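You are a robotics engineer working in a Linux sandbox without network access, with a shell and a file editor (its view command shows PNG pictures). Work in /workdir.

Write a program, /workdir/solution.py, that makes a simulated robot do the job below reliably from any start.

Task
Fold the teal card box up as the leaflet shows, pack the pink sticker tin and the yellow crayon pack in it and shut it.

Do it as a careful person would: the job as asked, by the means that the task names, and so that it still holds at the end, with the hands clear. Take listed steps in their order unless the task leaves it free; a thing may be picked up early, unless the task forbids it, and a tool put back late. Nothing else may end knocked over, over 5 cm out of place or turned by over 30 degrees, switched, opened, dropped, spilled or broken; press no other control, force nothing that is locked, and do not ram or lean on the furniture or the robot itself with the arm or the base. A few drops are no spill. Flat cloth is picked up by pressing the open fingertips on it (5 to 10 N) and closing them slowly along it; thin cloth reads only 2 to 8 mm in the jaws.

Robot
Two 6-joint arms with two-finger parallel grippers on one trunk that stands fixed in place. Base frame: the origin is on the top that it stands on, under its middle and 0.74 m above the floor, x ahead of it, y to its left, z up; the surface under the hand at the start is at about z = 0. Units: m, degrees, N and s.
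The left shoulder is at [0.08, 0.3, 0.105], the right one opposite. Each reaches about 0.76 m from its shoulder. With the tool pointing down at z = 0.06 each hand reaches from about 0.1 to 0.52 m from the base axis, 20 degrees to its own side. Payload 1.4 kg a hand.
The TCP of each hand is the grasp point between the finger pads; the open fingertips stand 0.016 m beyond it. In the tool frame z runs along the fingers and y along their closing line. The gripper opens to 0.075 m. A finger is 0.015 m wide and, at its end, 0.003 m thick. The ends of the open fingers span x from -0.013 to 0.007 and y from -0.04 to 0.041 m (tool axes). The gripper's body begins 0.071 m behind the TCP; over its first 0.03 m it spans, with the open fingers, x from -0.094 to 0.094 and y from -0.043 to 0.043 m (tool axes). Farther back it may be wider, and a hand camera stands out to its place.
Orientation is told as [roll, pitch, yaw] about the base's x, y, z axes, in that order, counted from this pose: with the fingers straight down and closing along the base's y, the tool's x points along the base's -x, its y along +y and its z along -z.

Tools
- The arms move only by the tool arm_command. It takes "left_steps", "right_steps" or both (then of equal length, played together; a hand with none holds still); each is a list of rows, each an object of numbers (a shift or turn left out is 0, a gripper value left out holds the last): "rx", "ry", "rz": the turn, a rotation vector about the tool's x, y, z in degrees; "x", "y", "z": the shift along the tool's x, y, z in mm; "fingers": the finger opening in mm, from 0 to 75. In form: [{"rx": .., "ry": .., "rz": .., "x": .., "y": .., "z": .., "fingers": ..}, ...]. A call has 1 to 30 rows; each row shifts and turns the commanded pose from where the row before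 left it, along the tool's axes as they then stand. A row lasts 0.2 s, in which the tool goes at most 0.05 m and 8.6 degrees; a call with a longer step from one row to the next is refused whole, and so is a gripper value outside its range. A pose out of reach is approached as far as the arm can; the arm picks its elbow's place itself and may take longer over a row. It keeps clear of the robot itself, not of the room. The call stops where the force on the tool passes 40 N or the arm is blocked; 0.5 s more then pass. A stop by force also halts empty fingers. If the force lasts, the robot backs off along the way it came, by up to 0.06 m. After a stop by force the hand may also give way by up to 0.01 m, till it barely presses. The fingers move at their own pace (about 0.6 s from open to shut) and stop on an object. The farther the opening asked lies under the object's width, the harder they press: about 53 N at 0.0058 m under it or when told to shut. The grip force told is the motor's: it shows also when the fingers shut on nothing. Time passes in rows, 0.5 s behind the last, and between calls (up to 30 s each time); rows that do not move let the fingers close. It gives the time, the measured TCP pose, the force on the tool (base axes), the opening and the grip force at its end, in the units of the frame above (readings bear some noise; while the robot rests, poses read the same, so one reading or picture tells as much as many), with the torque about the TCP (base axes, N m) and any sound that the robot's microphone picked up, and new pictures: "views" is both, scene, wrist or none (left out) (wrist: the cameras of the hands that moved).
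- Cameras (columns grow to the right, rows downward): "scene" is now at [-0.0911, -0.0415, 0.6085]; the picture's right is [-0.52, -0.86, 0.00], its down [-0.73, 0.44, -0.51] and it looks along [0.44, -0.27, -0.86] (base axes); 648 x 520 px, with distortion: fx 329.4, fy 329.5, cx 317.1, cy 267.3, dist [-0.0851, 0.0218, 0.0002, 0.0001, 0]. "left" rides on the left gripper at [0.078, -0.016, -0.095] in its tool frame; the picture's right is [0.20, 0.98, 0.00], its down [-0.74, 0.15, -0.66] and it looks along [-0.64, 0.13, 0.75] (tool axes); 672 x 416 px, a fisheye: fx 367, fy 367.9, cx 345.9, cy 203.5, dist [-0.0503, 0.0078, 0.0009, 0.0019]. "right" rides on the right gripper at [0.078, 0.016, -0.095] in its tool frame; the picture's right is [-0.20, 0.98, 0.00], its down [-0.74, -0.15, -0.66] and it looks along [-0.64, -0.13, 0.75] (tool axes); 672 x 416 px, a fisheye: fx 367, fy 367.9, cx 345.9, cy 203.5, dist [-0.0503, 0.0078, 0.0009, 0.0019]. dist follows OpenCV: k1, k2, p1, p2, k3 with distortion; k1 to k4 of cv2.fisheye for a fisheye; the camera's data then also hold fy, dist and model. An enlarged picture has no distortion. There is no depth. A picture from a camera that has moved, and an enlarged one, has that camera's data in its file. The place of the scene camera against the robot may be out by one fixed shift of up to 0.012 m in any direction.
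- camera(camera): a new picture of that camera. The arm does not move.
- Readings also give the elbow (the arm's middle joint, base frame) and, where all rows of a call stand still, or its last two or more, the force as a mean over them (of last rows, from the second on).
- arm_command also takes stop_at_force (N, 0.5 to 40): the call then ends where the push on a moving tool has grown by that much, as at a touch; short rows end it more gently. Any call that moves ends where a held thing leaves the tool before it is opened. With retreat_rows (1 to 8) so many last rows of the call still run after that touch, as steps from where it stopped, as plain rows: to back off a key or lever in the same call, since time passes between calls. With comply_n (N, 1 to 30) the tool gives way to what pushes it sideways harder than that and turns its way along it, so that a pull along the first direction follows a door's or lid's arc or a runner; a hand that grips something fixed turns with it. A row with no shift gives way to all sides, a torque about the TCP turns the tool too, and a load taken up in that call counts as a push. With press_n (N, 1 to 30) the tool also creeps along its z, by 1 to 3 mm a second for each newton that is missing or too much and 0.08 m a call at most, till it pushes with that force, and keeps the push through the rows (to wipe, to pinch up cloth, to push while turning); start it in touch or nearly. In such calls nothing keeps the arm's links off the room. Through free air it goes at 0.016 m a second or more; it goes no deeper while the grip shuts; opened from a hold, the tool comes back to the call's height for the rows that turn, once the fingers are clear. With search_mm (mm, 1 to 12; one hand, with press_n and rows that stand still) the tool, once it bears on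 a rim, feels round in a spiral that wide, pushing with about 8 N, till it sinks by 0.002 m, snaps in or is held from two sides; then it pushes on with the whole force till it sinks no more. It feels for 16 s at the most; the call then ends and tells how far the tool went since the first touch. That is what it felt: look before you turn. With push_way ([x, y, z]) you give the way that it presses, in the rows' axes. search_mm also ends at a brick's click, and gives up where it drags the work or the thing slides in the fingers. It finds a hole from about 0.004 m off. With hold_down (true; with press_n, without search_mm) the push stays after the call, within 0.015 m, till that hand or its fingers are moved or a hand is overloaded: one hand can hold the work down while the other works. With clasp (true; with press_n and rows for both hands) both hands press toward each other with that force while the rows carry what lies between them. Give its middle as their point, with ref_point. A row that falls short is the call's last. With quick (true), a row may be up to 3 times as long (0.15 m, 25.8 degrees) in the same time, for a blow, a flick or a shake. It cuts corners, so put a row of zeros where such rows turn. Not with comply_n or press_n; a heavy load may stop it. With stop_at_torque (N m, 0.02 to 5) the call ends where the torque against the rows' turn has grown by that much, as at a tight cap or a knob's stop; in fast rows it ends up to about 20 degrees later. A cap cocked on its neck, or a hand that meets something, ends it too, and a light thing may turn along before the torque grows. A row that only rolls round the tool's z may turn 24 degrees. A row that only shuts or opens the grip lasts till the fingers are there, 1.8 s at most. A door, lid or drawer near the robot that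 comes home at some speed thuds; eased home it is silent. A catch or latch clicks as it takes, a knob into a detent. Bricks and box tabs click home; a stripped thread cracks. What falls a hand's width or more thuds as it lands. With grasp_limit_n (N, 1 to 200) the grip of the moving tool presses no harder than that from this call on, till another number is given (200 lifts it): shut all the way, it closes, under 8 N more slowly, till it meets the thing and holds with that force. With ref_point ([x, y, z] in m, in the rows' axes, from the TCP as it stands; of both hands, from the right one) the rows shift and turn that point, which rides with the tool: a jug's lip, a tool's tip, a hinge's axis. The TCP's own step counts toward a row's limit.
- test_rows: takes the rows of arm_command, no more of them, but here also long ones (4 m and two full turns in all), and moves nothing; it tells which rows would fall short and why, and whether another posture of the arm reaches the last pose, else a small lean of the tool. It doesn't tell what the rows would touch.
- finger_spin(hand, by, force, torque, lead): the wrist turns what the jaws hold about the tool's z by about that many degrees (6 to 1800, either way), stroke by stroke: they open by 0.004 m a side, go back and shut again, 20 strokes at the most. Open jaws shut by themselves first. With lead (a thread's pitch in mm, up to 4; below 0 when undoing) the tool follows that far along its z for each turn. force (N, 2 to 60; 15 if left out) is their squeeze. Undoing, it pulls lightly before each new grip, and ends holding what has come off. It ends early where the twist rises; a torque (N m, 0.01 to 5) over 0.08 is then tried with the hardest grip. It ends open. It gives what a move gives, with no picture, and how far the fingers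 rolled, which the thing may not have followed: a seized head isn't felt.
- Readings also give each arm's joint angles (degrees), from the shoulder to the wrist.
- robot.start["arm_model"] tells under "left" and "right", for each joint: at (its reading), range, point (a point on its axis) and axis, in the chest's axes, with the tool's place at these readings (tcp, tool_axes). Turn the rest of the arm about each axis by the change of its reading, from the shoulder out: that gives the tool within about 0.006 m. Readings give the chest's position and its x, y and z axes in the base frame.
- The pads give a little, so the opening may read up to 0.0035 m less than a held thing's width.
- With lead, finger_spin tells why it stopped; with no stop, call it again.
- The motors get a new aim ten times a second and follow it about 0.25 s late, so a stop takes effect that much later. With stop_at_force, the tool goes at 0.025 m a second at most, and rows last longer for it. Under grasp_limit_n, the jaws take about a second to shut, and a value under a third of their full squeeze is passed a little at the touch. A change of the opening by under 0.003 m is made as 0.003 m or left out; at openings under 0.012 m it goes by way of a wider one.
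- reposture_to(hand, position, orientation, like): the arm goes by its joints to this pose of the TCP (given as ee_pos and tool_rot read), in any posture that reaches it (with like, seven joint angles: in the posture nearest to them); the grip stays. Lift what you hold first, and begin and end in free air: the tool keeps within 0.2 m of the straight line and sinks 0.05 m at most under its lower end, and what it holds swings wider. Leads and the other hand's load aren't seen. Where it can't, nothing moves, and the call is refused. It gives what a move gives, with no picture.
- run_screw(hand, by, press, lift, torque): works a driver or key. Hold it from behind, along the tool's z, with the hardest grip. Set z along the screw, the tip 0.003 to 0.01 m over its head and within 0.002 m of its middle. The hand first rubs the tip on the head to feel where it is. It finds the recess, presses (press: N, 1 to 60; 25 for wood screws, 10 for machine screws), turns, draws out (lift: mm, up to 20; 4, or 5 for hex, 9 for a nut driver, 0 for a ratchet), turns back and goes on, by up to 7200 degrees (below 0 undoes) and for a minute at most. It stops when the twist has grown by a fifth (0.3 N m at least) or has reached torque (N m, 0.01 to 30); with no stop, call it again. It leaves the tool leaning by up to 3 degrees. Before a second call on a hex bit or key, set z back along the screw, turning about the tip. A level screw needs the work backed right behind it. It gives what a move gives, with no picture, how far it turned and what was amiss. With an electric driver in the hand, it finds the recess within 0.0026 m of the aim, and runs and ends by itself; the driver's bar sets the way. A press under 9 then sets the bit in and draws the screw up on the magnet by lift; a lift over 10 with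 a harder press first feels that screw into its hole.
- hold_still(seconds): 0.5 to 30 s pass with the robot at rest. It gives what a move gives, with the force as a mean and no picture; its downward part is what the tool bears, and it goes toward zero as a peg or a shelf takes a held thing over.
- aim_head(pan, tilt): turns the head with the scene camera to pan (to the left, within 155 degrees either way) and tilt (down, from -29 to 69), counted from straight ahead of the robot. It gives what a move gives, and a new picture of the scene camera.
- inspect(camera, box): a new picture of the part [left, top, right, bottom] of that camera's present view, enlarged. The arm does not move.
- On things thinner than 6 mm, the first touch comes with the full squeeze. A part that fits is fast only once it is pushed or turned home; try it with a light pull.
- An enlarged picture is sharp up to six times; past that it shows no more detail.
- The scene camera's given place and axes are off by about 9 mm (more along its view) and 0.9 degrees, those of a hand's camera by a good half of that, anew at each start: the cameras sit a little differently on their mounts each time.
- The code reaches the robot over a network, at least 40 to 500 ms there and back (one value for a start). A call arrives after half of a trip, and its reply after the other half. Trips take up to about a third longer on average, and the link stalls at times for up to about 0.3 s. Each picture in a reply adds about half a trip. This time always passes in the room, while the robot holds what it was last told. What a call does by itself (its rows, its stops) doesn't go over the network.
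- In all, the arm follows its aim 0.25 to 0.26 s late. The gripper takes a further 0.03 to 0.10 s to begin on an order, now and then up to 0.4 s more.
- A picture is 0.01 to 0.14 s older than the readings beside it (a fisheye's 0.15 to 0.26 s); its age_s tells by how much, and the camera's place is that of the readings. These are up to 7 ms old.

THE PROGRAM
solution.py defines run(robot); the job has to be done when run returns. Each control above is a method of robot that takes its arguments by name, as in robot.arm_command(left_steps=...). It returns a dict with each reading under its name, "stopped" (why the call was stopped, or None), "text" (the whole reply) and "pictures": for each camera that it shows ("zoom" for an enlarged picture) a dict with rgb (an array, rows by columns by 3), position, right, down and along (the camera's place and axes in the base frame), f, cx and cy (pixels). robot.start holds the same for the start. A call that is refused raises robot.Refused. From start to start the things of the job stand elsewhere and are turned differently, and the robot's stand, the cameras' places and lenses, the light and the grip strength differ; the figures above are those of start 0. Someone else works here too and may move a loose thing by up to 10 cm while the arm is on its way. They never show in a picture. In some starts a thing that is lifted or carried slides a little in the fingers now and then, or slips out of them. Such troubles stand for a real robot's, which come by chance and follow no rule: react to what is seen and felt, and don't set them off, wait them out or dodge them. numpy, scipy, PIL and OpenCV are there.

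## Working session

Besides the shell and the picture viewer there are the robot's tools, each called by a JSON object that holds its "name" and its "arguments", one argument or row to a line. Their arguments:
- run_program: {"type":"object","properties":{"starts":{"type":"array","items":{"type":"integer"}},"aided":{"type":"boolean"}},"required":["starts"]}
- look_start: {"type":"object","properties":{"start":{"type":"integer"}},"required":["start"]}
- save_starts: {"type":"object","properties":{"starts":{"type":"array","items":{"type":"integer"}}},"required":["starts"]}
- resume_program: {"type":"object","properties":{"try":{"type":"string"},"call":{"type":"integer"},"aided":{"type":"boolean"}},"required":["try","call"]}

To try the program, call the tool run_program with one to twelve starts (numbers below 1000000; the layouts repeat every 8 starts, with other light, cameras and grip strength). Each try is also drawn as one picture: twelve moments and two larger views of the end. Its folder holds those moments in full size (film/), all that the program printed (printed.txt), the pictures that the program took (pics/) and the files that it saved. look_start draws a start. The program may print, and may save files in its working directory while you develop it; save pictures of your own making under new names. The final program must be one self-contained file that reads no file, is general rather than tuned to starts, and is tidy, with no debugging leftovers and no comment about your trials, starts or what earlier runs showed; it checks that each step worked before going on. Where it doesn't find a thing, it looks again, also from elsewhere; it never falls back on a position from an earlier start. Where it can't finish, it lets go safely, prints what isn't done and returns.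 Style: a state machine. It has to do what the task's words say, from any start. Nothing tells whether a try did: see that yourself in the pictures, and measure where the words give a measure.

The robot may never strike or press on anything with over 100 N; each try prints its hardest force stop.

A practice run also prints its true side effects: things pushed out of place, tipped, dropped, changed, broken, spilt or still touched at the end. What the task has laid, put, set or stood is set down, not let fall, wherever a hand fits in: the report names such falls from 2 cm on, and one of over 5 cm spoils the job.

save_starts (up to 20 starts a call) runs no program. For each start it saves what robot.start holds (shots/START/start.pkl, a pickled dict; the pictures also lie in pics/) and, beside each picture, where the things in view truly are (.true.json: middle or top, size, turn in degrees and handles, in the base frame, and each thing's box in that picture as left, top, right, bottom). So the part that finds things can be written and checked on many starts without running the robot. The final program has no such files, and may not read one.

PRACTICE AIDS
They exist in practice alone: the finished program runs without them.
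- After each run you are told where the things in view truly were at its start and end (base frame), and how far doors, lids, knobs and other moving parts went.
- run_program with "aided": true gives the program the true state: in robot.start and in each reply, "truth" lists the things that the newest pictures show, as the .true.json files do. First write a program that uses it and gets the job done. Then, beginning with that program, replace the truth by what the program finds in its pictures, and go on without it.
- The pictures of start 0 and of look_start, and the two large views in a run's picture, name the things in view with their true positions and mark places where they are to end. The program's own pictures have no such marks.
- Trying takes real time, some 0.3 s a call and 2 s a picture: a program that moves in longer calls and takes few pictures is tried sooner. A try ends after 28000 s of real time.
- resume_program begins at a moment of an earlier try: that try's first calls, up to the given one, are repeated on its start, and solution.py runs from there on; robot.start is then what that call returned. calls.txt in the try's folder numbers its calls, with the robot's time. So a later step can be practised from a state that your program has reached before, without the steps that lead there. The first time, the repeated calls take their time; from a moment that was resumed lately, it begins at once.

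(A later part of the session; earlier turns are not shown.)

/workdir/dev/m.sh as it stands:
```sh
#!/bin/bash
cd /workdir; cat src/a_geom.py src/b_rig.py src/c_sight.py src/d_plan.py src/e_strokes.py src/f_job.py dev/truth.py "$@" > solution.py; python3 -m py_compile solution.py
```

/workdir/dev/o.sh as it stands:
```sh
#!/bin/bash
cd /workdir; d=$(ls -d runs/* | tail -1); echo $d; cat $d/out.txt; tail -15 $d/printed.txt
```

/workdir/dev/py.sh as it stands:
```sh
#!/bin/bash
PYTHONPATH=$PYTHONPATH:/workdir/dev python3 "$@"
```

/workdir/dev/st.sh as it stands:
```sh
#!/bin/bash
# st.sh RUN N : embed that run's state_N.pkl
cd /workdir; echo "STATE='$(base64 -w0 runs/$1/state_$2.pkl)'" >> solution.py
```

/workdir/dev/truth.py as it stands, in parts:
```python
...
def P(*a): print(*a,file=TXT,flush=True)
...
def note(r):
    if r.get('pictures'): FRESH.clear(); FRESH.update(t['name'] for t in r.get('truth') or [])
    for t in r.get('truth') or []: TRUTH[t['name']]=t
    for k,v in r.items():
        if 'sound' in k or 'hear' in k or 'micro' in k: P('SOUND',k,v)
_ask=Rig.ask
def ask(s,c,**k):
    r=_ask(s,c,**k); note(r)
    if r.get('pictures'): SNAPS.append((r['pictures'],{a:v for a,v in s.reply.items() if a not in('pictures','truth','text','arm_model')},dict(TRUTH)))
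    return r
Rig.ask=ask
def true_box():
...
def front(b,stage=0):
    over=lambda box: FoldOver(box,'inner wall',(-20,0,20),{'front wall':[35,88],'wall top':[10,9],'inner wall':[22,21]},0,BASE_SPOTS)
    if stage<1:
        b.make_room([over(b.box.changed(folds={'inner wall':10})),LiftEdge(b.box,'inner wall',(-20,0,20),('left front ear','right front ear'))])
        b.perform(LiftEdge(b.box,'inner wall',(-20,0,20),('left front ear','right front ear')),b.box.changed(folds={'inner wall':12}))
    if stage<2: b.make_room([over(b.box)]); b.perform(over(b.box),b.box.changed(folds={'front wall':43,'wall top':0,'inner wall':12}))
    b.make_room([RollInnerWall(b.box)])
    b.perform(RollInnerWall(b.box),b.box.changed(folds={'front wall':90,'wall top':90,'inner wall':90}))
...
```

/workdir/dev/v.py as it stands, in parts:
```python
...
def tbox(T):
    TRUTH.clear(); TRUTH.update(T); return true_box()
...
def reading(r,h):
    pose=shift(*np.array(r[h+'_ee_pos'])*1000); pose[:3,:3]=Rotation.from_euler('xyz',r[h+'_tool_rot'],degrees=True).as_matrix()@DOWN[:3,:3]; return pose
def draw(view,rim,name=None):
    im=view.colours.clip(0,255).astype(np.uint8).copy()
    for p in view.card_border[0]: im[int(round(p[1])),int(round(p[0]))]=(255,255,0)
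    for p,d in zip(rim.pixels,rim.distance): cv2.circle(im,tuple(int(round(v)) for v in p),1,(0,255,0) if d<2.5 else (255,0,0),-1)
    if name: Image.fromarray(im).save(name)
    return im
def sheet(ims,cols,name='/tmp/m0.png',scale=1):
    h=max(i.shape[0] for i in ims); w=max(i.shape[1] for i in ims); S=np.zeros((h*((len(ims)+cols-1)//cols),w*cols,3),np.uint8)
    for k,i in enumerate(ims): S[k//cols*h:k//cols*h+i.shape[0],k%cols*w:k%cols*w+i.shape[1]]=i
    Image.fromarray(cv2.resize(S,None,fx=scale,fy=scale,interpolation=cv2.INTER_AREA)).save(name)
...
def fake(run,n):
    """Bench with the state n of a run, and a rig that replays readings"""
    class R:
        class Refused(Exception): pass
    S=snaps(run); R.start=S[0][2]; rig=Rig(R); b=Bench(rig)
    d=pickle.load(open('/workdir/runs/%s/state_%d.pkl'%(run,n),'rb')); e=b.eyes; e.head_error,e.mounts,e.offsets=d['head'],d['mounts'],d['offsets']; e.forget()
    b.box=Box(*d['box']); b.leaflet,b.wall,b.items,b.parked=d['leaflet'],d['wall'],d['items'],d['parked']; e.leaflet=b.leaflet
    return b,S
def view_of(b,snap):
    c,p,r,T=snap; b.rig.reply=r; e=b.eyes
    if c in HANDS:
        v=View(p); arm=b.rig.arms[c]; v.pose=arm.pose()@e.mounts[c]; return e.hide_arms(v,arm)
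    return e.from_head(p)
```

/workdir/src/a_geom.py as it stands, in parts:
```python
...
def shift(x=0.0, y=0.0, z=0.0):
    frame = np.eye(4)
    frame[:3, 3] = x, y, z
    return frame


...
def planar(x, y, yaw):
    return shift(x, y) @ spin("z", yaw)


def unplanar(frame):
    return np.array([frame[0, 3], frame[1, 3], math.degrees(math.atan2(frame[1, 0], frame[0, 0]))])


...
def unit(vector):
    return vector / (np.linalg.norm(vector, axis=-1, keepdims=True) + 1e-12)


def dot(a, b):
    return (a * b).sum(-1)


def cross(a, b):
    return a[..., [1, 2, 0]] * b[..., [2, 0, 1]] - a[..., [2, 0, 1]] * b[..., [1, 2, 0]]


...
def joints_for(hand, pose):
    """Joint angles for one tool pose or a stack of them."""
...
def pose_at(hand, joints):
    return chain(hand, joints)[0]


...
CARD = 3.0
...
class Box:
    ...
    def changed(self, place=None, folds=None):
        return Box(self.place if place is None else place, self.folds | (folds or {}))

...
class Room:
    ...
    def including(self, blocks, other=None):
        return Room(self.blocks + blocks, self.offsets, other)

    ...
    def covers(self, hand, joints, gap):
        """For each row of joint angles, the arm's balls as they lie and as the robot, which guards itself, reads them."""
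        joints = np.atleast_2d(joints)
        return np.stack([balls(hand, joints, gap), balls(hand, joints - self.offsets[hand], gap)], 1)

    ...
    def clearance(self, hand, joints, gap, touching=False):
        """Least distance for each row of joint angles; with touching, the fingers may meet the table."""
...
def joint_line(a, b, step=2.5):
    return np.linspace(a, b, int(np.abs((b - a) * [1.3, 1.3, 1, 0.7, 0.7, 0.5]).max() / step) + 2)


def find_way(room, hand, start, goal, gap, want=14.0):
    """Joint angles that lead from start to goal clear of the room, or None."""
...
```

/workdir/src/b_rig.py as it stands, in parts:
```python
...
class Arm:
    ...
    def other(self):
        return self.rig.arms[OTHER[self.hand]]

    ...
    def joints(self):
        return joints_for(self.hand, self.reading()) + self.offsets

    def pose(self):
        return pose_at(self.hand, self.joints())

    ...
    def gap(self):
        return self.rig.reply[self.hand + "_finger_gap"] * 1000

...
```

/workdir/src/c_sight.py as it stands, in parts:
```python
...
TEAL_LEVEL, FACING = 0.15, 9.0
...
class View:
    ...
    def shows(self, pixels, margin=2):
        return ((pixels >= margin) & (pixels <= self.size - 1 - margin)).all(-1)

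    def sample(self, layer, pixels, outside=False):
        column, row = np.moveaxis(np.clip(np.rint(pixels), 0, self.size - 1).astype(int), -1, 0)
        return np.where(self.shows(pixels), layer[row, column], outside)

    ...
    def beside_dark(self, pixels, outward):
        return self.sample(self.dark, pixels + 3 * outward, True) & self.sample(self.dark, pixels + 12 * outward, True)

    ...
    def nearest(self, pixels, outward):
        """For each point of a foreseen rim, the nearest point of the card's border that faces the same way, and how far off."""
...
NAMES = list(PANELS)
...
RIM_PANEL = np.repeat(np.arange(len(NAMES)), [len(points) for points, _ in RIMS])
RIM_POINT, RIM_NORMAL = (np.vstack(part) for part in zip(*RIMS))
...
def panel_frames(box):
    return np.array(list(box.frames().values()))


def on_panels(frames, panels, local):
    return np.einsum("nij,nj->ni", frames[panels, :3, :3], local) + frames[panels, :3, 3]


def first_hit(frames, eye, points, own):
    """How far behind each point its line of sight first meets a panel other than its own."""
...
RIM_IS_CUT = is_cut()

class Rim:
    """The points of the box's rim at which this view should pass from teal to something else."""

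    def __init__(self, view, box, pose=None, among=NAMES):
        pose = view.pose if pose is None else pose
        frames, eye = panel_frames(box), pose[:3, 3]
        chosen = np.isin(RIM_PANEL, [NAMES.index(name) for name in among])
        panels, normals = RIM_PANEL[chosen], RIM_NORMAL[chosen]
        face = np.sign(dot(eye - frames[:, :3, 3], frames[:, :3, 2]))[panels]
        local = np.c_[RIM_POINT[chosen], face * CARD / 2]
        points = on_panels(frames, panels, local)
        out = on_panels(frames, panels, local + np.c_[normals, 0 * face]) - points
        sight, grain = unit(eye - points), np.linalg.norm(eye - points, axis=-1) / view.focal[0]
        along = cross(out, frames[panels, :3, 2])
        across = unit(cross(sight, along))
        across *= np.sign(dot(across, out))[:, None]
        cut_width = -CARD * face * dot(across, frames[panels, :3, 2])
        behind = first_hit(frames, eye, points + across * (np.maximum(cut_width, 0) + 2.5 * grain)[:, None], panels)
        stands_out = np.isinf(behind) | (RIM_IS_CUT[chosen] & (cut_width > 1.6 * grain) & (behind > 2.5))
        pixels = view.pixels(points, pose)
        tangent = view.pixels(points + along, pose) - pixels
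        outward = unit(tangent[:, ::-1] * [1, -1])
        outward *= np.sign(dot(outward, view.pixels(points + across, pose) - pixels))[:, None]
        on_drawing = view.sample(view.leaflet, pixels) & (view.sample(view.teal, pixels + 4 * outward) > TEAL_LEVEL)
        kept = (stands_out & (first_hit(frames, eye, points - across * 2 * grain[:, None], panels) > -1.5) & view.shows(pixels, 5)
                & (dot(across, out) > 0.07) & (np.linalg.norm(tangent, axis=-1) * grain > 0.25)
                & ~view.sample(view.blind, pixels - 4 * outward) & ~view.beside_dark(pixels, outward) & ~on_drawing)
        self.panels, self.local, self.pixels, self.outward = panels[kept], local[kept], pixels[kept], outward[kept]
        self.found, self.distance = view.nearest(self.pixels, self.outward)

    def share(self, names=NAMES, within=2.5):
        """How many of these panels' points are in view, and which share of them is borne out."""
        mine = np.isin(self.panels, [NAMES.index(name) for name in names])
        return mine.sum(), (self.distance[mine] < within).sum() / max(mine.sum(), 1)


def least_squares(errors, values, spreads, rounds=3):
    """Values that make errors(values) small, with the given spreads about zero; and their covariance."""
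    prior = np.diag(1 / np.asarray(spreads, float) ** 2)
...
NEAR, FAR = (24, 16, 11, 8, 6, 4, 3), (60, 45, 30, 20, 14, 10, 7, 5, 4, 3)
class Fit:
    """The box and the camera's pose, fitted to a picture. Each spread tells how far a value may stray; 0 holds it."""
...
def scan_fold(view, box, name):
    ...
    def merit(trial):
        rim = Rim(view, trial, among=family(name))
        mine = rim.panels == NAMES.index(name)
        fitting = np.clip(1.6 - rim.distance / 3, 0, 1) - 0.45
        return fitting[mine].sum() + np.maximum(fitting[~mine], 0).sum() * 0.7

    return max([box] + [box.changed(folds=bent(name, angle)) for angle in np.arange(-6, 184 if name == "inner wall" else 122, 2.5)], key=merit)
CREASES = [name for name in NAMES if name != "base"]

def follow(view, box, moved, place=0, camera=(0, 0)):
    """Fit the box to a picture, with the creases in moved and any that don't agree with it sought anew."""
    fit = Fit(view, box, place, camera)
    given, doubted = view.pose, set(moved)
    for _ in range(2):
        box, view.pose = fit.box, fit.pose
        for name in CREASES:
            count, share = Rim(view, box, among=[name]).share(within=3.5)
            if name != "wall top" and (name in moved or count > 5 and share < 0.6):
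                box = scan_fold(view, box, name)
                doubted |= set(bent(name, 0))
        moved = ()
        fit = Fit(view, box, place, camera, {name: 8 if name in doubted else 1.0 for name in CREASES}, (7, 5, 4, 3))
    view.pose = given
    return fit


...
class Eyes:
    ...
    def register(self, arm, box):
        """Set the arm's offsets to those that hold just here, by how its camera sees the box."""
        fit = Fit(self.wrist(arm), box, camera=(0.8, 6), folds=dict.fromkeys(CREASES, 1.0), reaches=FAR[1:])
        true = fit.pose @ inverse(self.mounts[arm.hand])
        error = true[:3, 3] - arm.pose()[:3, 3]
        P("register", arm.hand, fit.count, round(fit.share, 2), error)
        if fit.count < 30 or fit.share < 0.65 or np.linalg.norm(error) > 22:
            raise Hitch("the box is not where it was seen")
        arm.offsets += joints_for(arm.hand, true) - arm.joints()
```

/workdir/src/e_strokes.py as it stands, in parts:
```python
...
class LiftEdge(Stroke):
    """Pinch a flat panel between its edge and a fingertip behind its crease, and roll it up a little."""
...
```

View /workdir/runs/052_start6/film.png

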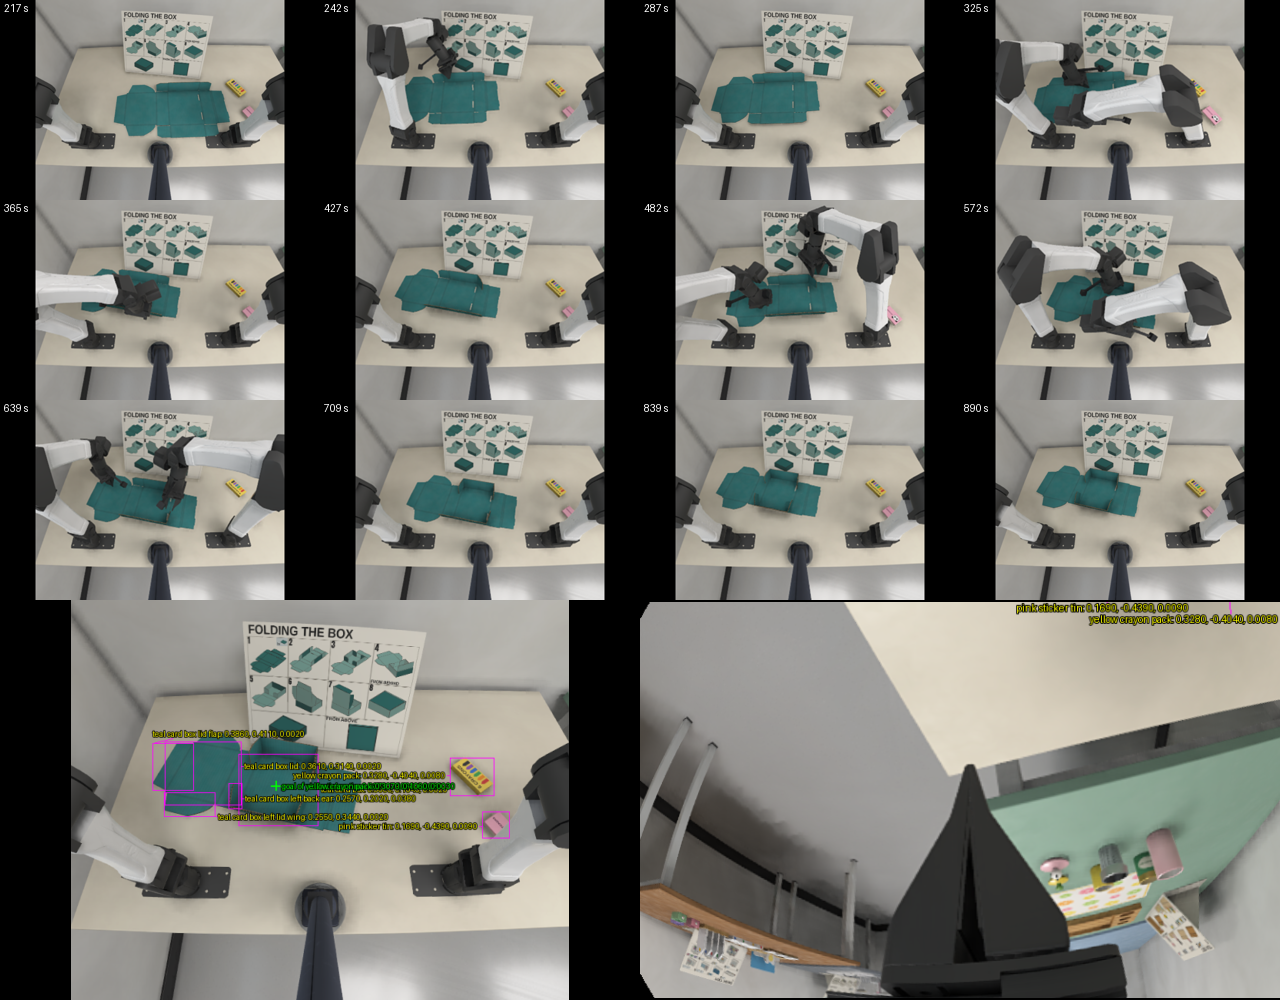

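```bash
cd /workdir; tail -5 runs/052_start6/calls.txt; cat runs/052_start6/printed.txt | tail; cat > /tmp/t.py <<'E'
from v import *
b,S=fake('052_start6',318); b.rig.reply=S[-1][2]; print(b.rig.reply['left_joint angles'])
arm=b.rig.arms['left']; arm.command=arm.reading()
st=LiftEdge(b.box,'inner wall',(-20,0,20),('left front ear','right front ear'))
landing=b.box.place@st.pose(0,0,-1,st.DIP)
goal=joints_for('left',shift(z=35)@landing); start=arm.joints(); room=b.room(); o=arm.other()
room=room.including([],room.covers('right',o.joints(),o.gap())[0])
way=find_way(room,'left',start,goal,75); print(np.array(way))
J=np.vstack([joint_line(a,c,5.0)[1:] for a,c in zip(way,way[1:])]); print(len(J))
for j in J: print(j,pose_at('left',j)[:3,3],room.clearance('left',j,75))
E
dev/py.sh /tmp/t.py
```

```text
315 880.3 s arm_command
316 886.8 s arm_command
317 887.6 s arm_command
318 887.6 s inspect
319 889.6 s arm_command
[-93.8, -10.3, 0.0, 94.7, 76.3, 89.1, 0.3]
[[ 95.1  -9.4  94.4  80.2  -0.2  -0.1]
 [-49.6  21.5  89.   70.9  -7.4  -7.6]
 [-57.9  41.6  64.5  75.4   1.5 -44.5]]
44
[91.3 -8.6 94.3 79.9 -0.4 -0.3] [ 56.1 537.2 200.3] [36.3]
[87.4 -7.8 94.2 79.7 -0.6 -0.5] [ 72.7 539.7 198. ] [37.2]
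[83.6 -7.  94.  79.4 -0.8 -0.7] [ 89.6 541.  195.5] [38.2]
[79.8 -6.2 93.9 79.2 -0.9 -0.9] [106.7 541.1 193.1] [39.2]
[76.  -5.3 93.7 79.  -1.1 -1. ] [123.9 539.9 190.5] [40.2]
[72.2 -4.5 93.6 78.7 -1.3 -1.2] [141.2 537.5 188. ] [41.1]
[68.4 -3.7 93.4 78.5 -1.5 -1.4] [158.4 533.8 185.4] [42.1]
[64.6 -2.9 93.3 78.2 -1.7 -1.6] [175.5 528.8 182.7] [43.1]
[60.8 -2.1 93.2 78.  -1.9 -1.8] [192.3 522.5 180. ] [44.1]
[57.  -1.3 93.  77.7 -2.1 -2. ] [208.8 515.  177.2] [45.]
[53.2 -0.5 92.9 77.5 -2.3 -2.2] [224.8 506.3 174.5] [46.]
[49.4  0.4 92.7 77.3 -2.5 -2.4] [240.3 496.3 171.6] [47.]
[45.6  1.2 92.6 77.  -2.6 -2.6] [255.1 485.2 168.7] [48.]
[41.8  2.  92.4 76.8 -2.8 -2.8] [269.3 472.9 165.8] [48.9]
[38.   2.8 92.3 76.5 -3.  -3. ] [282.6 459.6 162.9] [49.9]
[34.2  3.6 92.1 76.3 -3.2 -3.2] [295.1 445.2 159.9] [50.9]
[30.3  4.4 92.  76.  -3.4 -3.4] [306.5 429.8 156.8] [51.9]
[26.5  5.2 91.9 75.8 -3.6 -3.6] [317.  413.6 153.7] [52.8]
[22.7  6.  91.7 75.5 -3.8 -3.8] [326.3 396.5 150.6] [53.8]
[18.9  6.9 91.6 75.3 -4.  -4. ] [334.4 378.6 147.4] [54.8]
[15.1  7.7 91.4 75.1 -4.2 -4.2] [341.3 360.1 144.2] [55.8]
[11.3  8.5 91.3 74.8 -4.4 -4.4] [346.9 341.1 141. ] [56.7]
[ 7.5  9.3 91.1 74.6 -4.5 -4.6] [351.2 321.5 137.7] [57.7]
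[ 3.7 10.1 91.  74.3 -4.7 -4.8] [354.1 301.6 134.4] [58.7]
[-0.1 10.9 90.8 74.1 -4.9 -5. ] [355.5 281.3 131. ] [59.7]
[-3.9 11.7 90.7 73.8 -5.1 -5.2] [355.6 260.9 127.6] [58.6]
[-7.7 12.5 90.6 73.6 -5.3 -5.4] [354.1 240.4 124.2] [46.1]
[-11.5  13.4  90.4  73.4  -5.5  -5.6] [351.2 220.  120.7] [40.6]
[-15.3  14.2  90.3  73.1  -5.7  -5.8] [346.9 199.6 117.2] [44.1]
[-19.1  15.   90.1  72.9  -5.9  -6. ] [341.1 179.6 113.6] [41.2]
[-23.   15.8  90.   72.6  -6.1  -6.2] [333.8 159.9 110.1] [28.]
[-26.8  16.6  89.8  72.4  -6.2  -6.4] [325.1 140.6 106.4] [25.7]
[-30.6  17.4  89.7  72.1  -6.4  -6.6] [315.  121.9 102.8] [36.5]
[-34.4  18.2  89.5  71.9  -6.6  -6.8] [303.6 103.9  99.1] [52.4]
[-38.2  19.   89.4  71.7  -6.8  -7. ] [290.8  86.6  95.4] [44.]
[-42.   19.9  89.3  71.4  -7.   -7.2] [276.8  70.2  91.7] [25.7]
[-45.8  20.7  89.1  71.2  -7.2  -7.4] [261.6  54.8  87.9] [14.3]
[-49.6  21.5  89.   70.9  -7.4  -7.6] [245.3  40.4  84.1] [21.5]
[-51.   24.8  84.9  71.7  -5.9 -13.7] [248.3  23.9  81.1] [38.5]
[-52.4  28.2  80.8  72.4  -4.4 -19.9] [250.9   7.1  77.1] [31.]
[-53.7  31.5  76.7  73.2  -2.9 -26.1] [252.8  -9.9  72.2] [24.]
[-55.1  34.9  72.6  73.9  -1.5 -32.2] [254.2 -27.   66.4] [21.2]
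[-56.5  38.2  68.5  74.7   0.  -38.4] [255.1 -44.   59.8] [23.7]
[-57.9  41.6  64.5  75.4   1.5 -44.5] [255.4 -60.9  52.4] [31.8]
```

```bash
cd /workdir; python3 - <<'E'
p='dev/truth.py'; s=open(p).read()
s=s.replace("""    r=_ask(s,c,**k); note(r)
""","""    r=_ask(s,c,**k); note(r)
    if r.get('stopped') and 'left the tool' not in r['stopped']:
        P('STOPPED call',s.calls+1,r['stopped'],{a:v for a,v in r.items() if any(w in a for w in('joint','ft_force','ee_pos'))})
""")
open(p,'w').write(s)
E
cat > /tmp/x.py <<'E'
def main(b):
    front(b)
E
dev/m.sh /tmp/x.py; dev/st.sh 052_start6 318
```

```text
(no output)
```

{"name": "resume_program", "arguments": {
  "try": "052_start6",
  "call": 318,
  "aided": true
}}

```text
start 6: the program ran to its end; ended at 1033 s after 51 calls; force stops 1, the hardest at 42 N; side effects: none; picture: runs/053_start6/film.png
truly, at the start (base frame, m): teal card box middle [0.214, -0.122, 0.002], turned 1.0 degrees; pink sticker tin middle [0.169, -0.439, 0.009], turned 30.0 degrees; teal card box inside top [0.214, -0.12, 0.003], turned 1.0 degrees; yellow crayon pack middle [0.328, -0.404, 0.008], turned 32.0 degrees; teal card box right lid wing middle [0.321, 0.099, 0.002], turned to 0.0 degrees (shut 90.0, open 0.0); teal card box lid flap middle [0.211, 0.196, 0.002], turned to 0.0 degrees (shut 90.0, open 0.0); teal card box lid middle [0.212, 0.095, 0.002], turned to 0.0 degrees (shut 90.0, open 0.0); teal card box right back ear middle [0.334, -0.013, 0.002], turned to 0.0 degrees (shut 90.0, open 0.0); card box leaflet middle [0.515, -0.027, 0.133], turned -98.0 degrees; teal card box left lid wing middle [0.102, 0.097, 0.002], turned to 0.0 degrees (shut 90.0, open 0.0); teal card box back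 wall middle [0.213, -0.011, 0.002], turned to -0.0 degrees (shut 90.0, open 0.0); teal card box inner wall middle [0.216, -0.297, 0.002], turned to -0.0 degrees (shut 90.0, open 0.0); teal card box wall top middle [0.216, -0.265, 0.002], turned to -0.0 degrees (shut 90.0, open 0.0); teal card box left front ear middle [0.095, -0.231, 0.002], turned to -0.0 degrees (shut 90.0, open 0.0); teal card box right side middle [0.335, -0.12, 0.002], turned to -0.0 degrees (shut 90.0, open 0.0); teal card box front wall middle [0.215, -0.232, 0.002], turned to -0.0 degrees (shut 90.0, open 0.0)
truly, at the end (base frame, m): teal card box middle [0.253, 0.149, 0.002], turned -15.0 degrees; pink sticker tin middle [0.169, -0.439, 0.009], turned 30.0 degrees; teal card box inside top [0.254, 0.151, 0.003], turned -15.0 degrees; yellow crayon pack middle [0.328, -0.404, 0.008], turned 32.0 degrees; teal card box inner wall middle [0.209, -0.02, 0.006], turned to 0.7 degrees (shut 90.0, open 0.0); teal card box wall top middle [0.217, 0.011, 0.002], turned to 5.9 degrees (shut 90.0, open 0.0); teal card box front wall middle [0.225, 0.042, 0.002], turned to 0.4 degrees (shut 90.0, open 0.0); teal card box right front ear middle [0.301, 0.052, 0.037], turned to 82.8 degrees (shut 90.0, open 0.0); teal card box left front ear middle [0.162, 0.088, 0.038], turned to 82.6 degrees (shut 90.0, open 0.0); teal card box right side middle [0.349, 0.124, 0.03], turned to 74.6 degrees (shut 90.0, open 0.0); teal card box left side middle [0.156, 0.175, 0.029], turned to 71.3 degrees (shut 90.0, open 0.0); teal card box left lid wing middle [0.203, 0.389, 0.002], turned to 0.3 degrees (shut 90.0, open 0.0); card box leaflet middle [0.515, -0.027, 0.133], turned -98.0 degrees; teal card box right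 back ear middle [0.343, 0.211, 0.037], turned to 81.3 degrees (shut 90.0, open 0.0); teal card box left back ear middle [0.203, 0.247, 0.039], turned to 81.7 degrees (shut 90.0, open 0.0); teal card box back wall middle [0.281, 0.256, 0.002], turned to -0.2 degrees (shut 90.0, open 0.0)
truly, parts that move: teal card box right lid wing turns from 90 (shut) to 0 (open) degrees: 0 at the start, 0 to 0.6 on the way, 0.5 at the end; teal card box lid flap turns from 90 (shut) to 0 (open) degrees: 0 at the start, 0 to 0.1 on the way, 0.1 at the end; teal card box lid turns from 90 (shut) to 0 (open) degrees: 0 at the start, -0.1 to 4 on the way, 0.2 at the end; teal card box right back ear turns from 90 (shut) to 0 (open) degrees: 0 at the start, -2.4 to 159.2 on the way, 81.3 at the end; teal card box left lid wing turns from 90 (shut) to 0 (open) degrees: 0 at the start, 0 to 0.3 on the way, 0.3 at the end; teal card box back wall turns from 90 (shut) to 0 (open) degrees: -0 at the start, -5.4 to 1.8 on the way, -0.2 at the end; teal card box inner wall turns from 90 (shut) to 0 (open) degrees: -0 at the start, -1.1 to 3 on the way, 0.7 at the end; teal card box wall top turns from 90 (shut) to 0 (open) degrees: -0 at the start, -0.3 to 5.9 on the way, 5.9 at the end
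```

```bash
cd /workdir; dev/o.sh | cut -c1-490
```

```text
runs/053_start6
-- LiftEdge 20.0 left (0, 0, -1) [] call 319
register left 111 0.93 [ 0.2 -1.3  0.5]
lean -1.5 0.38
lean 1.0 -1.11
pinch l tip [ 2.6 24.8 -3.5] lag [ 2.6 -3.5  0.2] F [-2.2  1.3 24.2] gap 68.0 box 306 104 -14 0 lbe=82 rbe=82 rs=76 ls=72 rfe=83 lfe=83
roll l tip [ 0.2 26.  15.9] lag [ 0.2  2.  -4.1] F [-0.8 -5.6 16.2] gap 54.7 box 306 103 -14 0 lbe=82 rbe=81 rs=76 ls=72 rfe=93 lfe=83 wt=2
look 385 0.92 {'inner wall': np.float64(4.8)}
   seen-true [-11.2   4.7   1.2] l+2
STATE 336 
SET l tip [-364.2  350.5  188.4] lag [0.1 2.5 1.4] F [-0.2  0.6  0. ] gap 74.5 box 307 109 -14 0 lbe=82 rbe=81 rs=75 ls=72 rfe=85 lfe=83 wt=4
-- FoldOver 18.4 right (20, -30, 0, 1) [array([-0., 55.,  3.])] call 336
hold l tip [-14.1  57.9   2.6] lag [-0.8  1.  -0. ] F [-2.6 -0.2 19.7] gap 0.0 box 307 109 -14 0 rfe=83
register right 139 0.93 [-0.1 -1.5 -1.4]
error 4.072192393119291
over r tip [  20.  -102.6  120.3] lag [-0.  -0.5  1.3] F [ 0.6  2.7 -1.5] gap 36.0 box 307 109 -14 0 rfe=83 wt=6
look 375 0.93 {'front wall': np.float64(0.7), 'wall top': np.float64(4.7), 'inner wall': np.float64(4.7)}
   seen-true [-11.3   4.2   1.2] 
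STATE 356 
SET r tip [ -99.5 -691.7  186.4] lag [ 1.4 -0.9 -0.6] F [-0.8  1.2 -1.6] gap 36.0 box 307 109 -14 0 lbe=82 rbe=81 rs=75 ls=72 rfe=83 lfe=83 wt=6
MOVE to [235.7 153.2 -13. ] 8.357779489814405
-- Carry 16.6 right  [] call 356
register right 205 0.93 [-3.3 -0.4 -2. ]
gripped r tip [-114.5  -41.    31.5] lag [ 0.4 -1.3 -0.4] F [-0.5  0.5 -0.5] gap 2.4 box 309 107 -14 0 
look 371 0.97 {}
   seen-true [-11.3   3.7   1.3] ls+3 lbe-2 bw-2
STATE 367 
SET r tip [ -30.4 -716.   186.9] lag [ 1.9  0.7 -0.1] F [-0.7  0.7  0.3] gap 36.4 box 253 149 -15 0 lbe=82 rbe=81 rs=75 ls=71 rfe=83 lfe=83 wt=6
-- RollInnerWall 11.3 right (-45, -12, 1) [array([90.4, 20. , 33.5]), array([ 75., -76.,  83.])] call 367
STOPPED call 369 stopped in row 13 (right hand): the force on the tool passed its limit at 42 N (the readings are from after the stop); the commanded pose is now the measured one {'left_ee_pos': [0.0464, 0.5481, 0.2063], 'left_ft_force': [-0.6, -0.4, -0.7], 'left_joint angles': [-93.7, -10.9, 0.0, 95.4, 75.7, 89.2, 0.1], 'right_ee_pos': [0.2115, -0.0682, 0.0243], 'right_ft_force': [-1.8, -5.8, 12.8], 'right_joint angles': [63.7, -12.8, 0.0, 142.9, 26.6, 115.5, 77.3], "right joints allo
Traceback (most recent call last):
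  File "solution.py", line 1658, in run
    try: main(begin(robot))
         ~~~~^^^^^^^^^^^^^^
  File "solution.py", line 1709, in main
    front(b)
    ~~~~~^^^
  File "solution.py", line 1680, in front
    b.perform(RollInnerWall(b.box),b.box.changed(folds={'front wall':90,'wall top':90,'inner wall':90}))
    ~~~~~~~~~^^^^^^^^^^^^^^^^^^^^^^^^^^^^^^^^^^^^^^^^^^^^^^^^^^^^^^^^^^^^^^^^^^^^^^^^^^^^^^^^^^^^^^^^^^^
  File "solution.py", line 1520, in perform
    stroke.do(self, arm, settings, holds)
    ~~~~~~~~~^^^^^^^^^^^^^^^^^^^^^^^^^^^^
  File "solution.py", line 1280, in do
    arm.travel(shift(z=35) @ path[0][0], job.room(), path[0][1])
    ~~~~~~~~~~^^^^^^^^^^^^^^^^^^^^^^^^^^^^^^^^^^^^^^^^^^^^^^^^^^
  File "solution.py", line 1692, in travel
    try: _travel(s,*a,**k)
         ~~~~~~~^^^^^^^^^^
  File "solution.py", line 460, in travel
    self.play(pose_at(self.hand, np.vstack([joint_line(a, b, 5.0)[1:] for a, b in zip(way, way[1:])])), gap, **options)
    ~~~~~~~~~^^^^^^^^^^^^^^^^^^^^^^^^^^^^^^^^^^^^^^^^^^^^^^^^^^^^^^^^^^^^^^^^^^^^^^^^^^^^^^^^^^^^^^^^^^^^^^^^^^^^^^^^^^
  File "solution.py", line 1685, in play
    if not n or len(poses)<=n or 'press_n' in k or SLOW[1]: return _play(s,poses,gaps,**k)
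                                                                   ~~~~~^^^^^^^^^^^^^^^^^^
  File "solution.py", line 413, in play
    raise Hitch(f"{self.hand} arm: {trouble}")
<run_path>.Hitch: right arm: stopped in row 13 (right hand): the force on the tool passed its limit at 42 N (the readings are from after the stop); the commanded pose is now the measured one
```

```bash
cd /workdir; cat > /tmp/t.py <<'E'
from v import *
b,S=fake('052_start6',318)
Z=[s for s in S if s[0]=='zoom']; print(len(Z))
ims=[]
for k in (5,6,8,10):
    v=view_of(b,Z[k]); t=tbox(Z[k][3]); t=t.changed(planar(*(unplanar(t.place)+[-9.5,4,1.3])))
    fit=Fit(v,t,15); ims.append(draw(v,fit.rim)); print(k,fit.count,fit.share,ims[-1].shape)
sheet(ims,2,scale=1.2)
E
dev/py.sh /tmp/t.py
```

```text
13
5 370 0.7378378378378379 (520, 648, 3)
6 419 0.9140811455847255 (520, 648, 3)
8 424 0.9174528301886793 (520, 648, 3)
10 421 0.7933491686460807 (520, 648, 3)
```

View /tmp/m0.png

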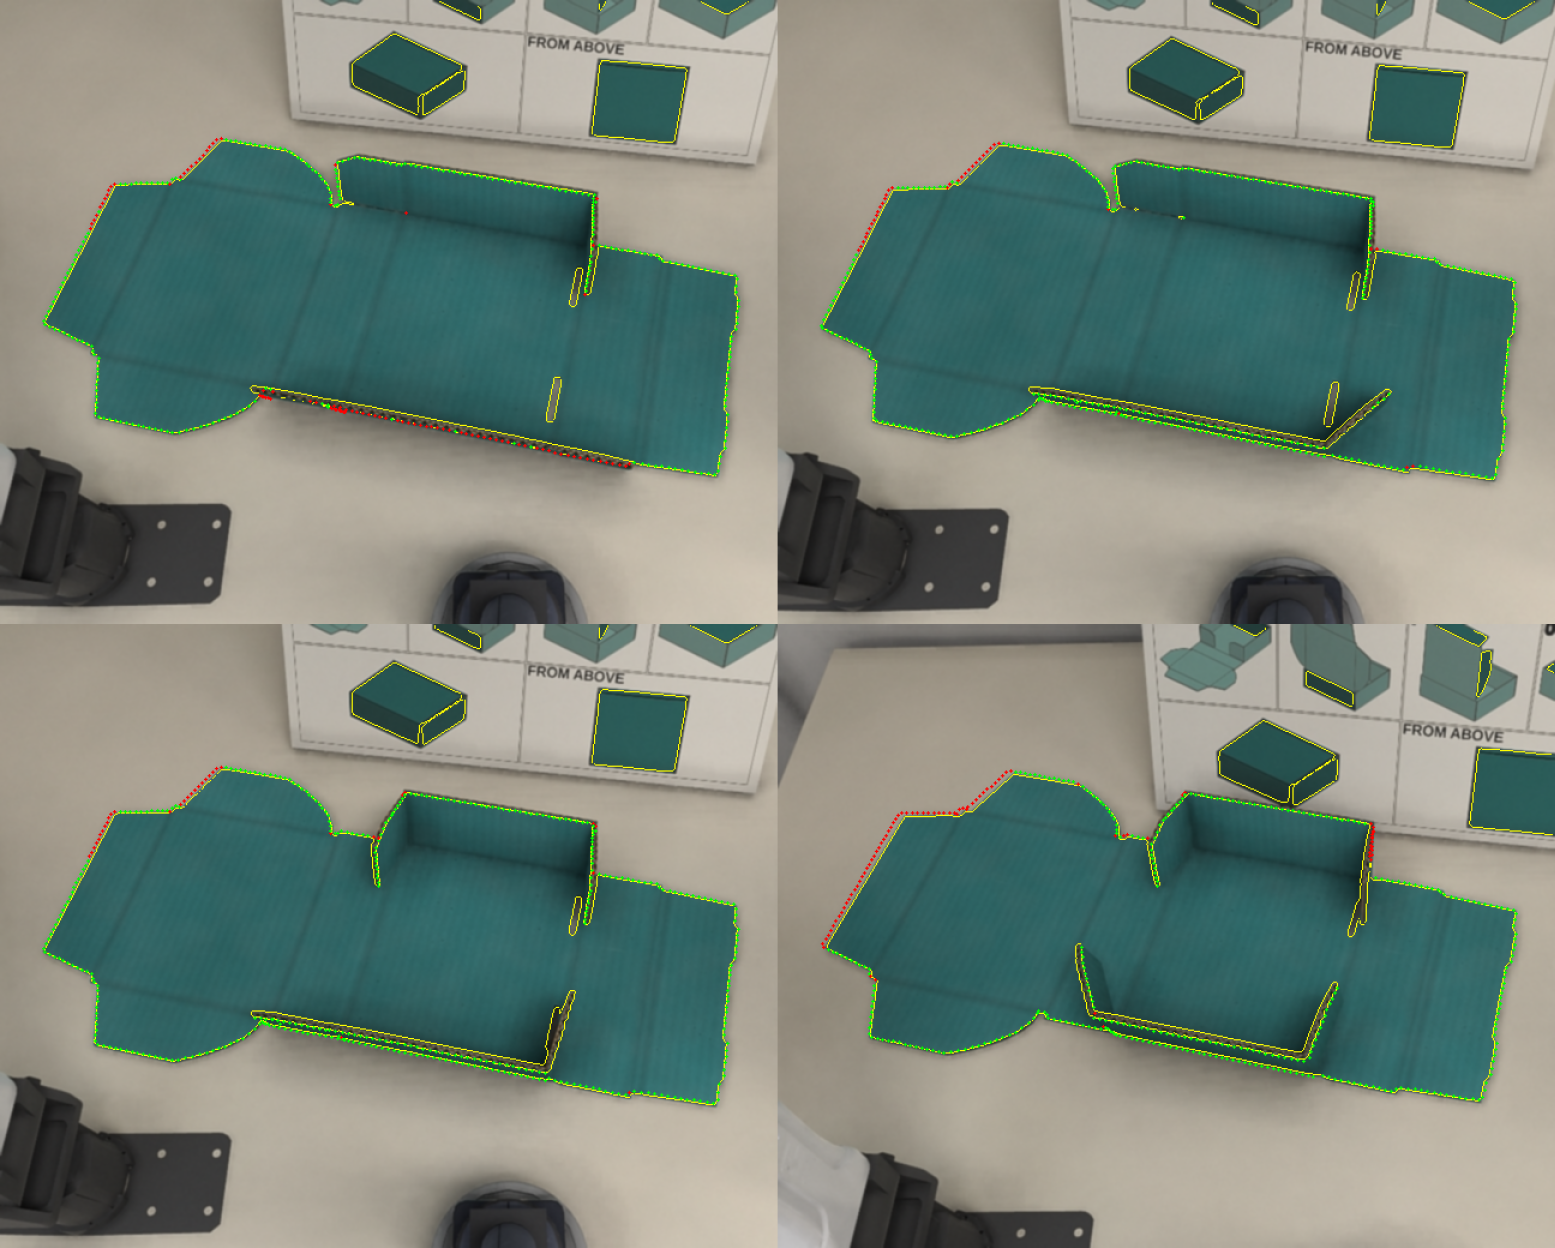

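```bash
cd /workdir; python3 - <<'E'
p='src/c_sight.py'; s=open(p).read()
a=s.index("class Rim:"); b=s.index("    def share(self")
s=s[:a]+'''class Rim:
    """The points of the box's rim at which this view should pass from teal to something else.

    A cut edge shows the card's pale core, so it gives two such lines where there is card behind it.
    """

    def __init__(self, view, box, pose=None, among=NAMES):
        pose = view.pose if pose is None else pose
        frames, eye = panel_frames(box), pose[:3, 3]
        chosen = np.isin(RIM_PANEL, [NAMES.index(name) for name in among])
        panels, normals = RIM_PANEL[chosen], RIM_NORMAL[chosen]
        face = np.sign(dot(eye - frames[:, :3, 3], frames[:, :3, 2]))[panels]
        local = np.c_[RIM_POINT[chosen], face * CARD / 2]
        points = on_panels(frames, panels, local)
        out = on_panels(frames, panels, local + np.c_[normals, 0 * face]) - points
        sight, grain = unit(eye - points), np.linalg.norm(eye - points, axis=-1) / view.focal[0]
        along = cross(out, frames[panels, :3, 2])
        across = unit(cross(sight, along))
        across *= np.sign(dot(across, out))[:, None]
        core = np.maximum(-CARD * face * dot(across, frames[panels, :3, 2]), 0)
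        inside, beyond = (first_hit(frames, eye, points + across * aside[:, None], panels) for aside in (-2 * grain, core + 2.5 * grain))
        core_shows = RIM_IS_CUT[chosen] & (core > 1.6 * grain) & (beyond > 2.5) & (inside > -1.5)
        near = (core_shows | np.isinf(beyond)) & (inside > -1.5) & ((dot(across, out) > 0.07) | np.isfinite(inside))
        far = core_shows & np.isfinite(beyond)
        pixels = view.pixels(points, pose)
        tangent = view.pixels(points + along, pose) - pixels
        outward = unit(tangent[:, ::-1] * [1, -1])
        outward *= np.sign(dot(outward, view.pixels(points + across, pose) - pixels))[:, None]
        long_enough = np.linalg.norm(tangent, axis=-1) * grain > 0.25
        near, far = near & long_enough, far & long_enough
        panels, local, outward = np.r_[panels[near], panels[far]], np.r_[local[near], local[far] * [1, 1, -1]], np.r_[outward[near], -outward[far]]
        pixels = view.pixels(on_panels(frames, panels, local), pose)
        on_drawing = view.sample(view.leaflet, pixels) & (view.sample(view.teal, pixels + 4 * outward) > TEAL_LEVEL)
        kept = view.shows(pixels, 5) & ~view.sample(view.blind, pixels - 4 * outward) & ~view.beside_dark(pixels, outward) & ~on_drawing
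        self.panels, self.local, self.pixels, self.outward = panels[kept], local[kept], pixels[kept], outward[kept]
        self.found, self.distance = view.nearest(self.pixels, self.outward)

'''+s[b:]
s=s.replace("""        return fitting[mine].sum() + np.maximum(fitting[~mine], 0).sum() * 0.7
""","""        unforeseen = abs(sum(trial.folds.values()) - sum(box.folds.values()))
        return fitting[mine].sum() + np.maximum(fitting[~mine], 0).sum() * 0.7 - 0.03 * unforeseen
""")
open(p,'w').write(s)
E
dev/m.sh /tmp/x.py; cat > /tmp/t.py <<'E'
from v import *
b,S=fake('052_start6',318)
Z=[s for s in S if s[0]=='zoom']; print(len(Z))
ims=[]; rng=np.random.default_rng(0)
for cam in (0,0),(0.3,3):
  for k in range(len(Z)):
    v=view_of(b,Z[k]); t=tbox(Z[k][3]); t2=t.changed(planar(*(unplanar(t.place)+[-5,8,3.3])),{n:t.folds[n]+rng.normal()*4 for n in CREASES if abs(t.folds[n])>20})
    t0=time.time(); fit=follow(v,t2,['left back ear','left front ear'],15,cam)
    print(k,fit.count,round(fit.share,2),unplanar(fit.box.place)-unplanar(t.place),' '.join('%s%+.0f'%(''.join(w[0] for w in n.split()),fit.box.folds[n]-t.folds[n]) for n in CREASES if abs(fit.box.folds[n]-t.folds[n])>1.5),round(max(fit.doubts.values()),1),'%.1fs'%(time.time()-t0))
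    if k in(5,7,9,10) and cam[0]: ims.append(draw(v,fit.rim))
sheet(ims,2,scale=1.0)
E
dev/py.sh /tmp/t.py
```

```text
13
0 470 0.97 [-8.8  4.7  1.4] rs+2 fw-3 bw-2 rlw-2 lf+2 0.9 0.3s
1 474 0.96 [-8.8  4.8  1.4] fw-3 bw-2 lf+2 0.9 0.3s
2 491 0.97 [-8.9  4.8  1.4] fw-4 iw+4 bw-2 5.2 0.3s
3 487 0.97 [-7.1  3.1  1.5] fw-4 wt+2 iw+3 bw-2 lf+2 5.3 0.6s
4 496 0.97 [-7.1  3.7  1.4] fw-3 lf+2 0.9 0.3s
5 508 0.74 [-8.4  3.2  1.3] rs-2 ls+3 lfe+92 0.9 0.6s
6 499 0.97 [-7.9  2.6  1.3] fw-2 0.9 0.3s
7 496 0.97 [-8.3  2.   1.4] fw-2 0.9 0.3s
8 513 0.96 [-7.3  2.3  1.6] fw-2 bw-2 0.9 0.3s
9 468 0.87 [-10.7   5.1   1.1] ls-3 rbe+2 lbe+5 bw-3 0.9 0.2s
10 516 0.95 [-9.7  4.8  1.3] rbe+2 bw-4 l+2 0.9 0.3s
11 482 0.95 [-9.8  4.9  1.2] ls+2 rbe+2 bw-4 l+2 0.9 0.3s
12 493 0.9 [-9.3  5.5  1.5] rbe+2 fw-2 bw-3 l+2 0.9 0.5s
0 472 0.99 [-1.2  9.3  1.3] rbe-2 fw-2 llw-3 0.9 0.3s
1 477 0.99 [0.9 8.3 1.3] rbe-2 fw-2 llw-3 0.9 0.3s
2 494 0.98 [ 0.6 12.7  1.2] rbe-2 fw-3 llw-3 0.9 0.3s
3 487 0.98 [2.  5.1 1.4] fw-2 llw-3 0.9 0.3s
4 495 0.97 [2.5 4.7 1.4] fw-2 bw-2 llw-3 0.9 0.4s
5 511 0.74 [-3.4 14.   1.2] rs-2 ls+3 rbe-3 0.9 0.6s
6 460 0.95 [-2.8 15.7  0.9] rs-2 ls-6 rbe-3 lfe+4 0.9 0.3s
7 501 0.97 [0.4 5.3 1.3] fw-3 bw-2 l+2 llw-3 0.9 0.4s
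8 514 0.96 [-1.6  3.4  1.6] fw-2 bw-2 llw-2 0.9 0.3s
9 516 0.83 [-4.5 12.9  1. ] rs-2 ls+2 rfe-2 rbe+2 lfe-2 0.9 0.4s
10 513 0.96 [-2.3 12.5  1.2] rfe-2 rbe+2 lfe-2 fw-3 wt+2 bw-3 l+2 0.9 0.3s
11 446 0.96 [-1.5  6.3  1.2] rbe+2 fw-2 bw-4 l+3 llw-2 0.9 0.4s
12 482 0.92 [-3.5 12.6  1.3] rs-2 ls-4 rfe-2 rbe+2 lbe+3 0.9 0.3s
```

```bash
cd /workdir; python3 - <<'E'
p='src/c_sight.py'; s=open(p).read()
s=s.replace("""        fit = Fit(view, box, place, camera, {name: 8 if name in doubted else 1.0 for name in CREASES}, (7, 5, 4, 3))
""","""        fit = Fit(view, box, place, camera, dict.fromkeys(raised(box), 2.0) | dict.fromkeys(doubted, 8.0), (7, 5, 4, 3))
""")
s=s.replace("""def follow(view""","""def raised(box):
    return [name for name in CREASES if box.folds[name] > 4]


def follow(view""")
s=s.replace("folds=dict.fromkeys(CREASES, 1.0), reaches=FAR[1:])","folds=dict.fromkeys(raised(box), 1.5), reaches=FAR[1:])")
open(p,'w').write(s)
E
dev/m.sh /tmp/x.py; sed -i 's/for cam in (0,0),(0.3,3):/for cam in (0,0),:/; s/if k in(5,7,9,10) and cam\[0\]: ims.append(draw(v,fit.rim))/if k in(5,9,12): im=draw(v,fit.rim); im[v.blind]=(120,0,120); ims.append(im[230:430,100:600])/; s/sheet(ims,2,scale=1.0)/sheet(ims,1,scale=2.4)/' /tmp/t.py; dev/py.sh /tmp/t.py
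```

```text
13
0 467 0.93 [-9.8  4.2  1.5] ls+2 0.3 0.2s
1 469 0.91 [-9.8  4.   1.6]  0.3 0.2s
2 487 0.9 [-9.6  1.8  1.8] rfe+3 wt-3 iw-15 4.7 0.3s
3 492 0.97 [-7.2  3.2  1.4] fw-4 wt+2 iw+3 bw-3 l+3 5.3 0.6s
4 499 0.98 [-8.2  3.5  1.4] ls+2 0.3 0.3s
5 508 0.74 [-8.5  3.3  1.3] rs-2 ls+3 lfe+92 0.6 0.6s
6 496 0.95 [-8.9  2.2  1.3] ls+2 0.4 0.3s
7 494 0.97 [-9.2  1.7  1.4] ls+2 0.4 0.2s
8 512 0.94 [-8.2  1.9  1.7] ls+2 0.4 0.3s
9 468 0.83 [-11.1   4.7   1.3] ls-3 rbe+2 lbe+5 lf-6 0.5 0.3s
10 514 0.9 [-10.7   4.6   1.5] ls+2 rbe+2 lfe+2 lbe-2 lf-8 0.4 0.3s
11 487 0.84 [-11.    4.6   1.4] ls+3 rbe+2 lbe-2 lf-7 0.4 0.3s
12 524 0.87 [-10.3   5.3   1.6] ls+2 rbe+2 lf-6 0.4 0.5s
```

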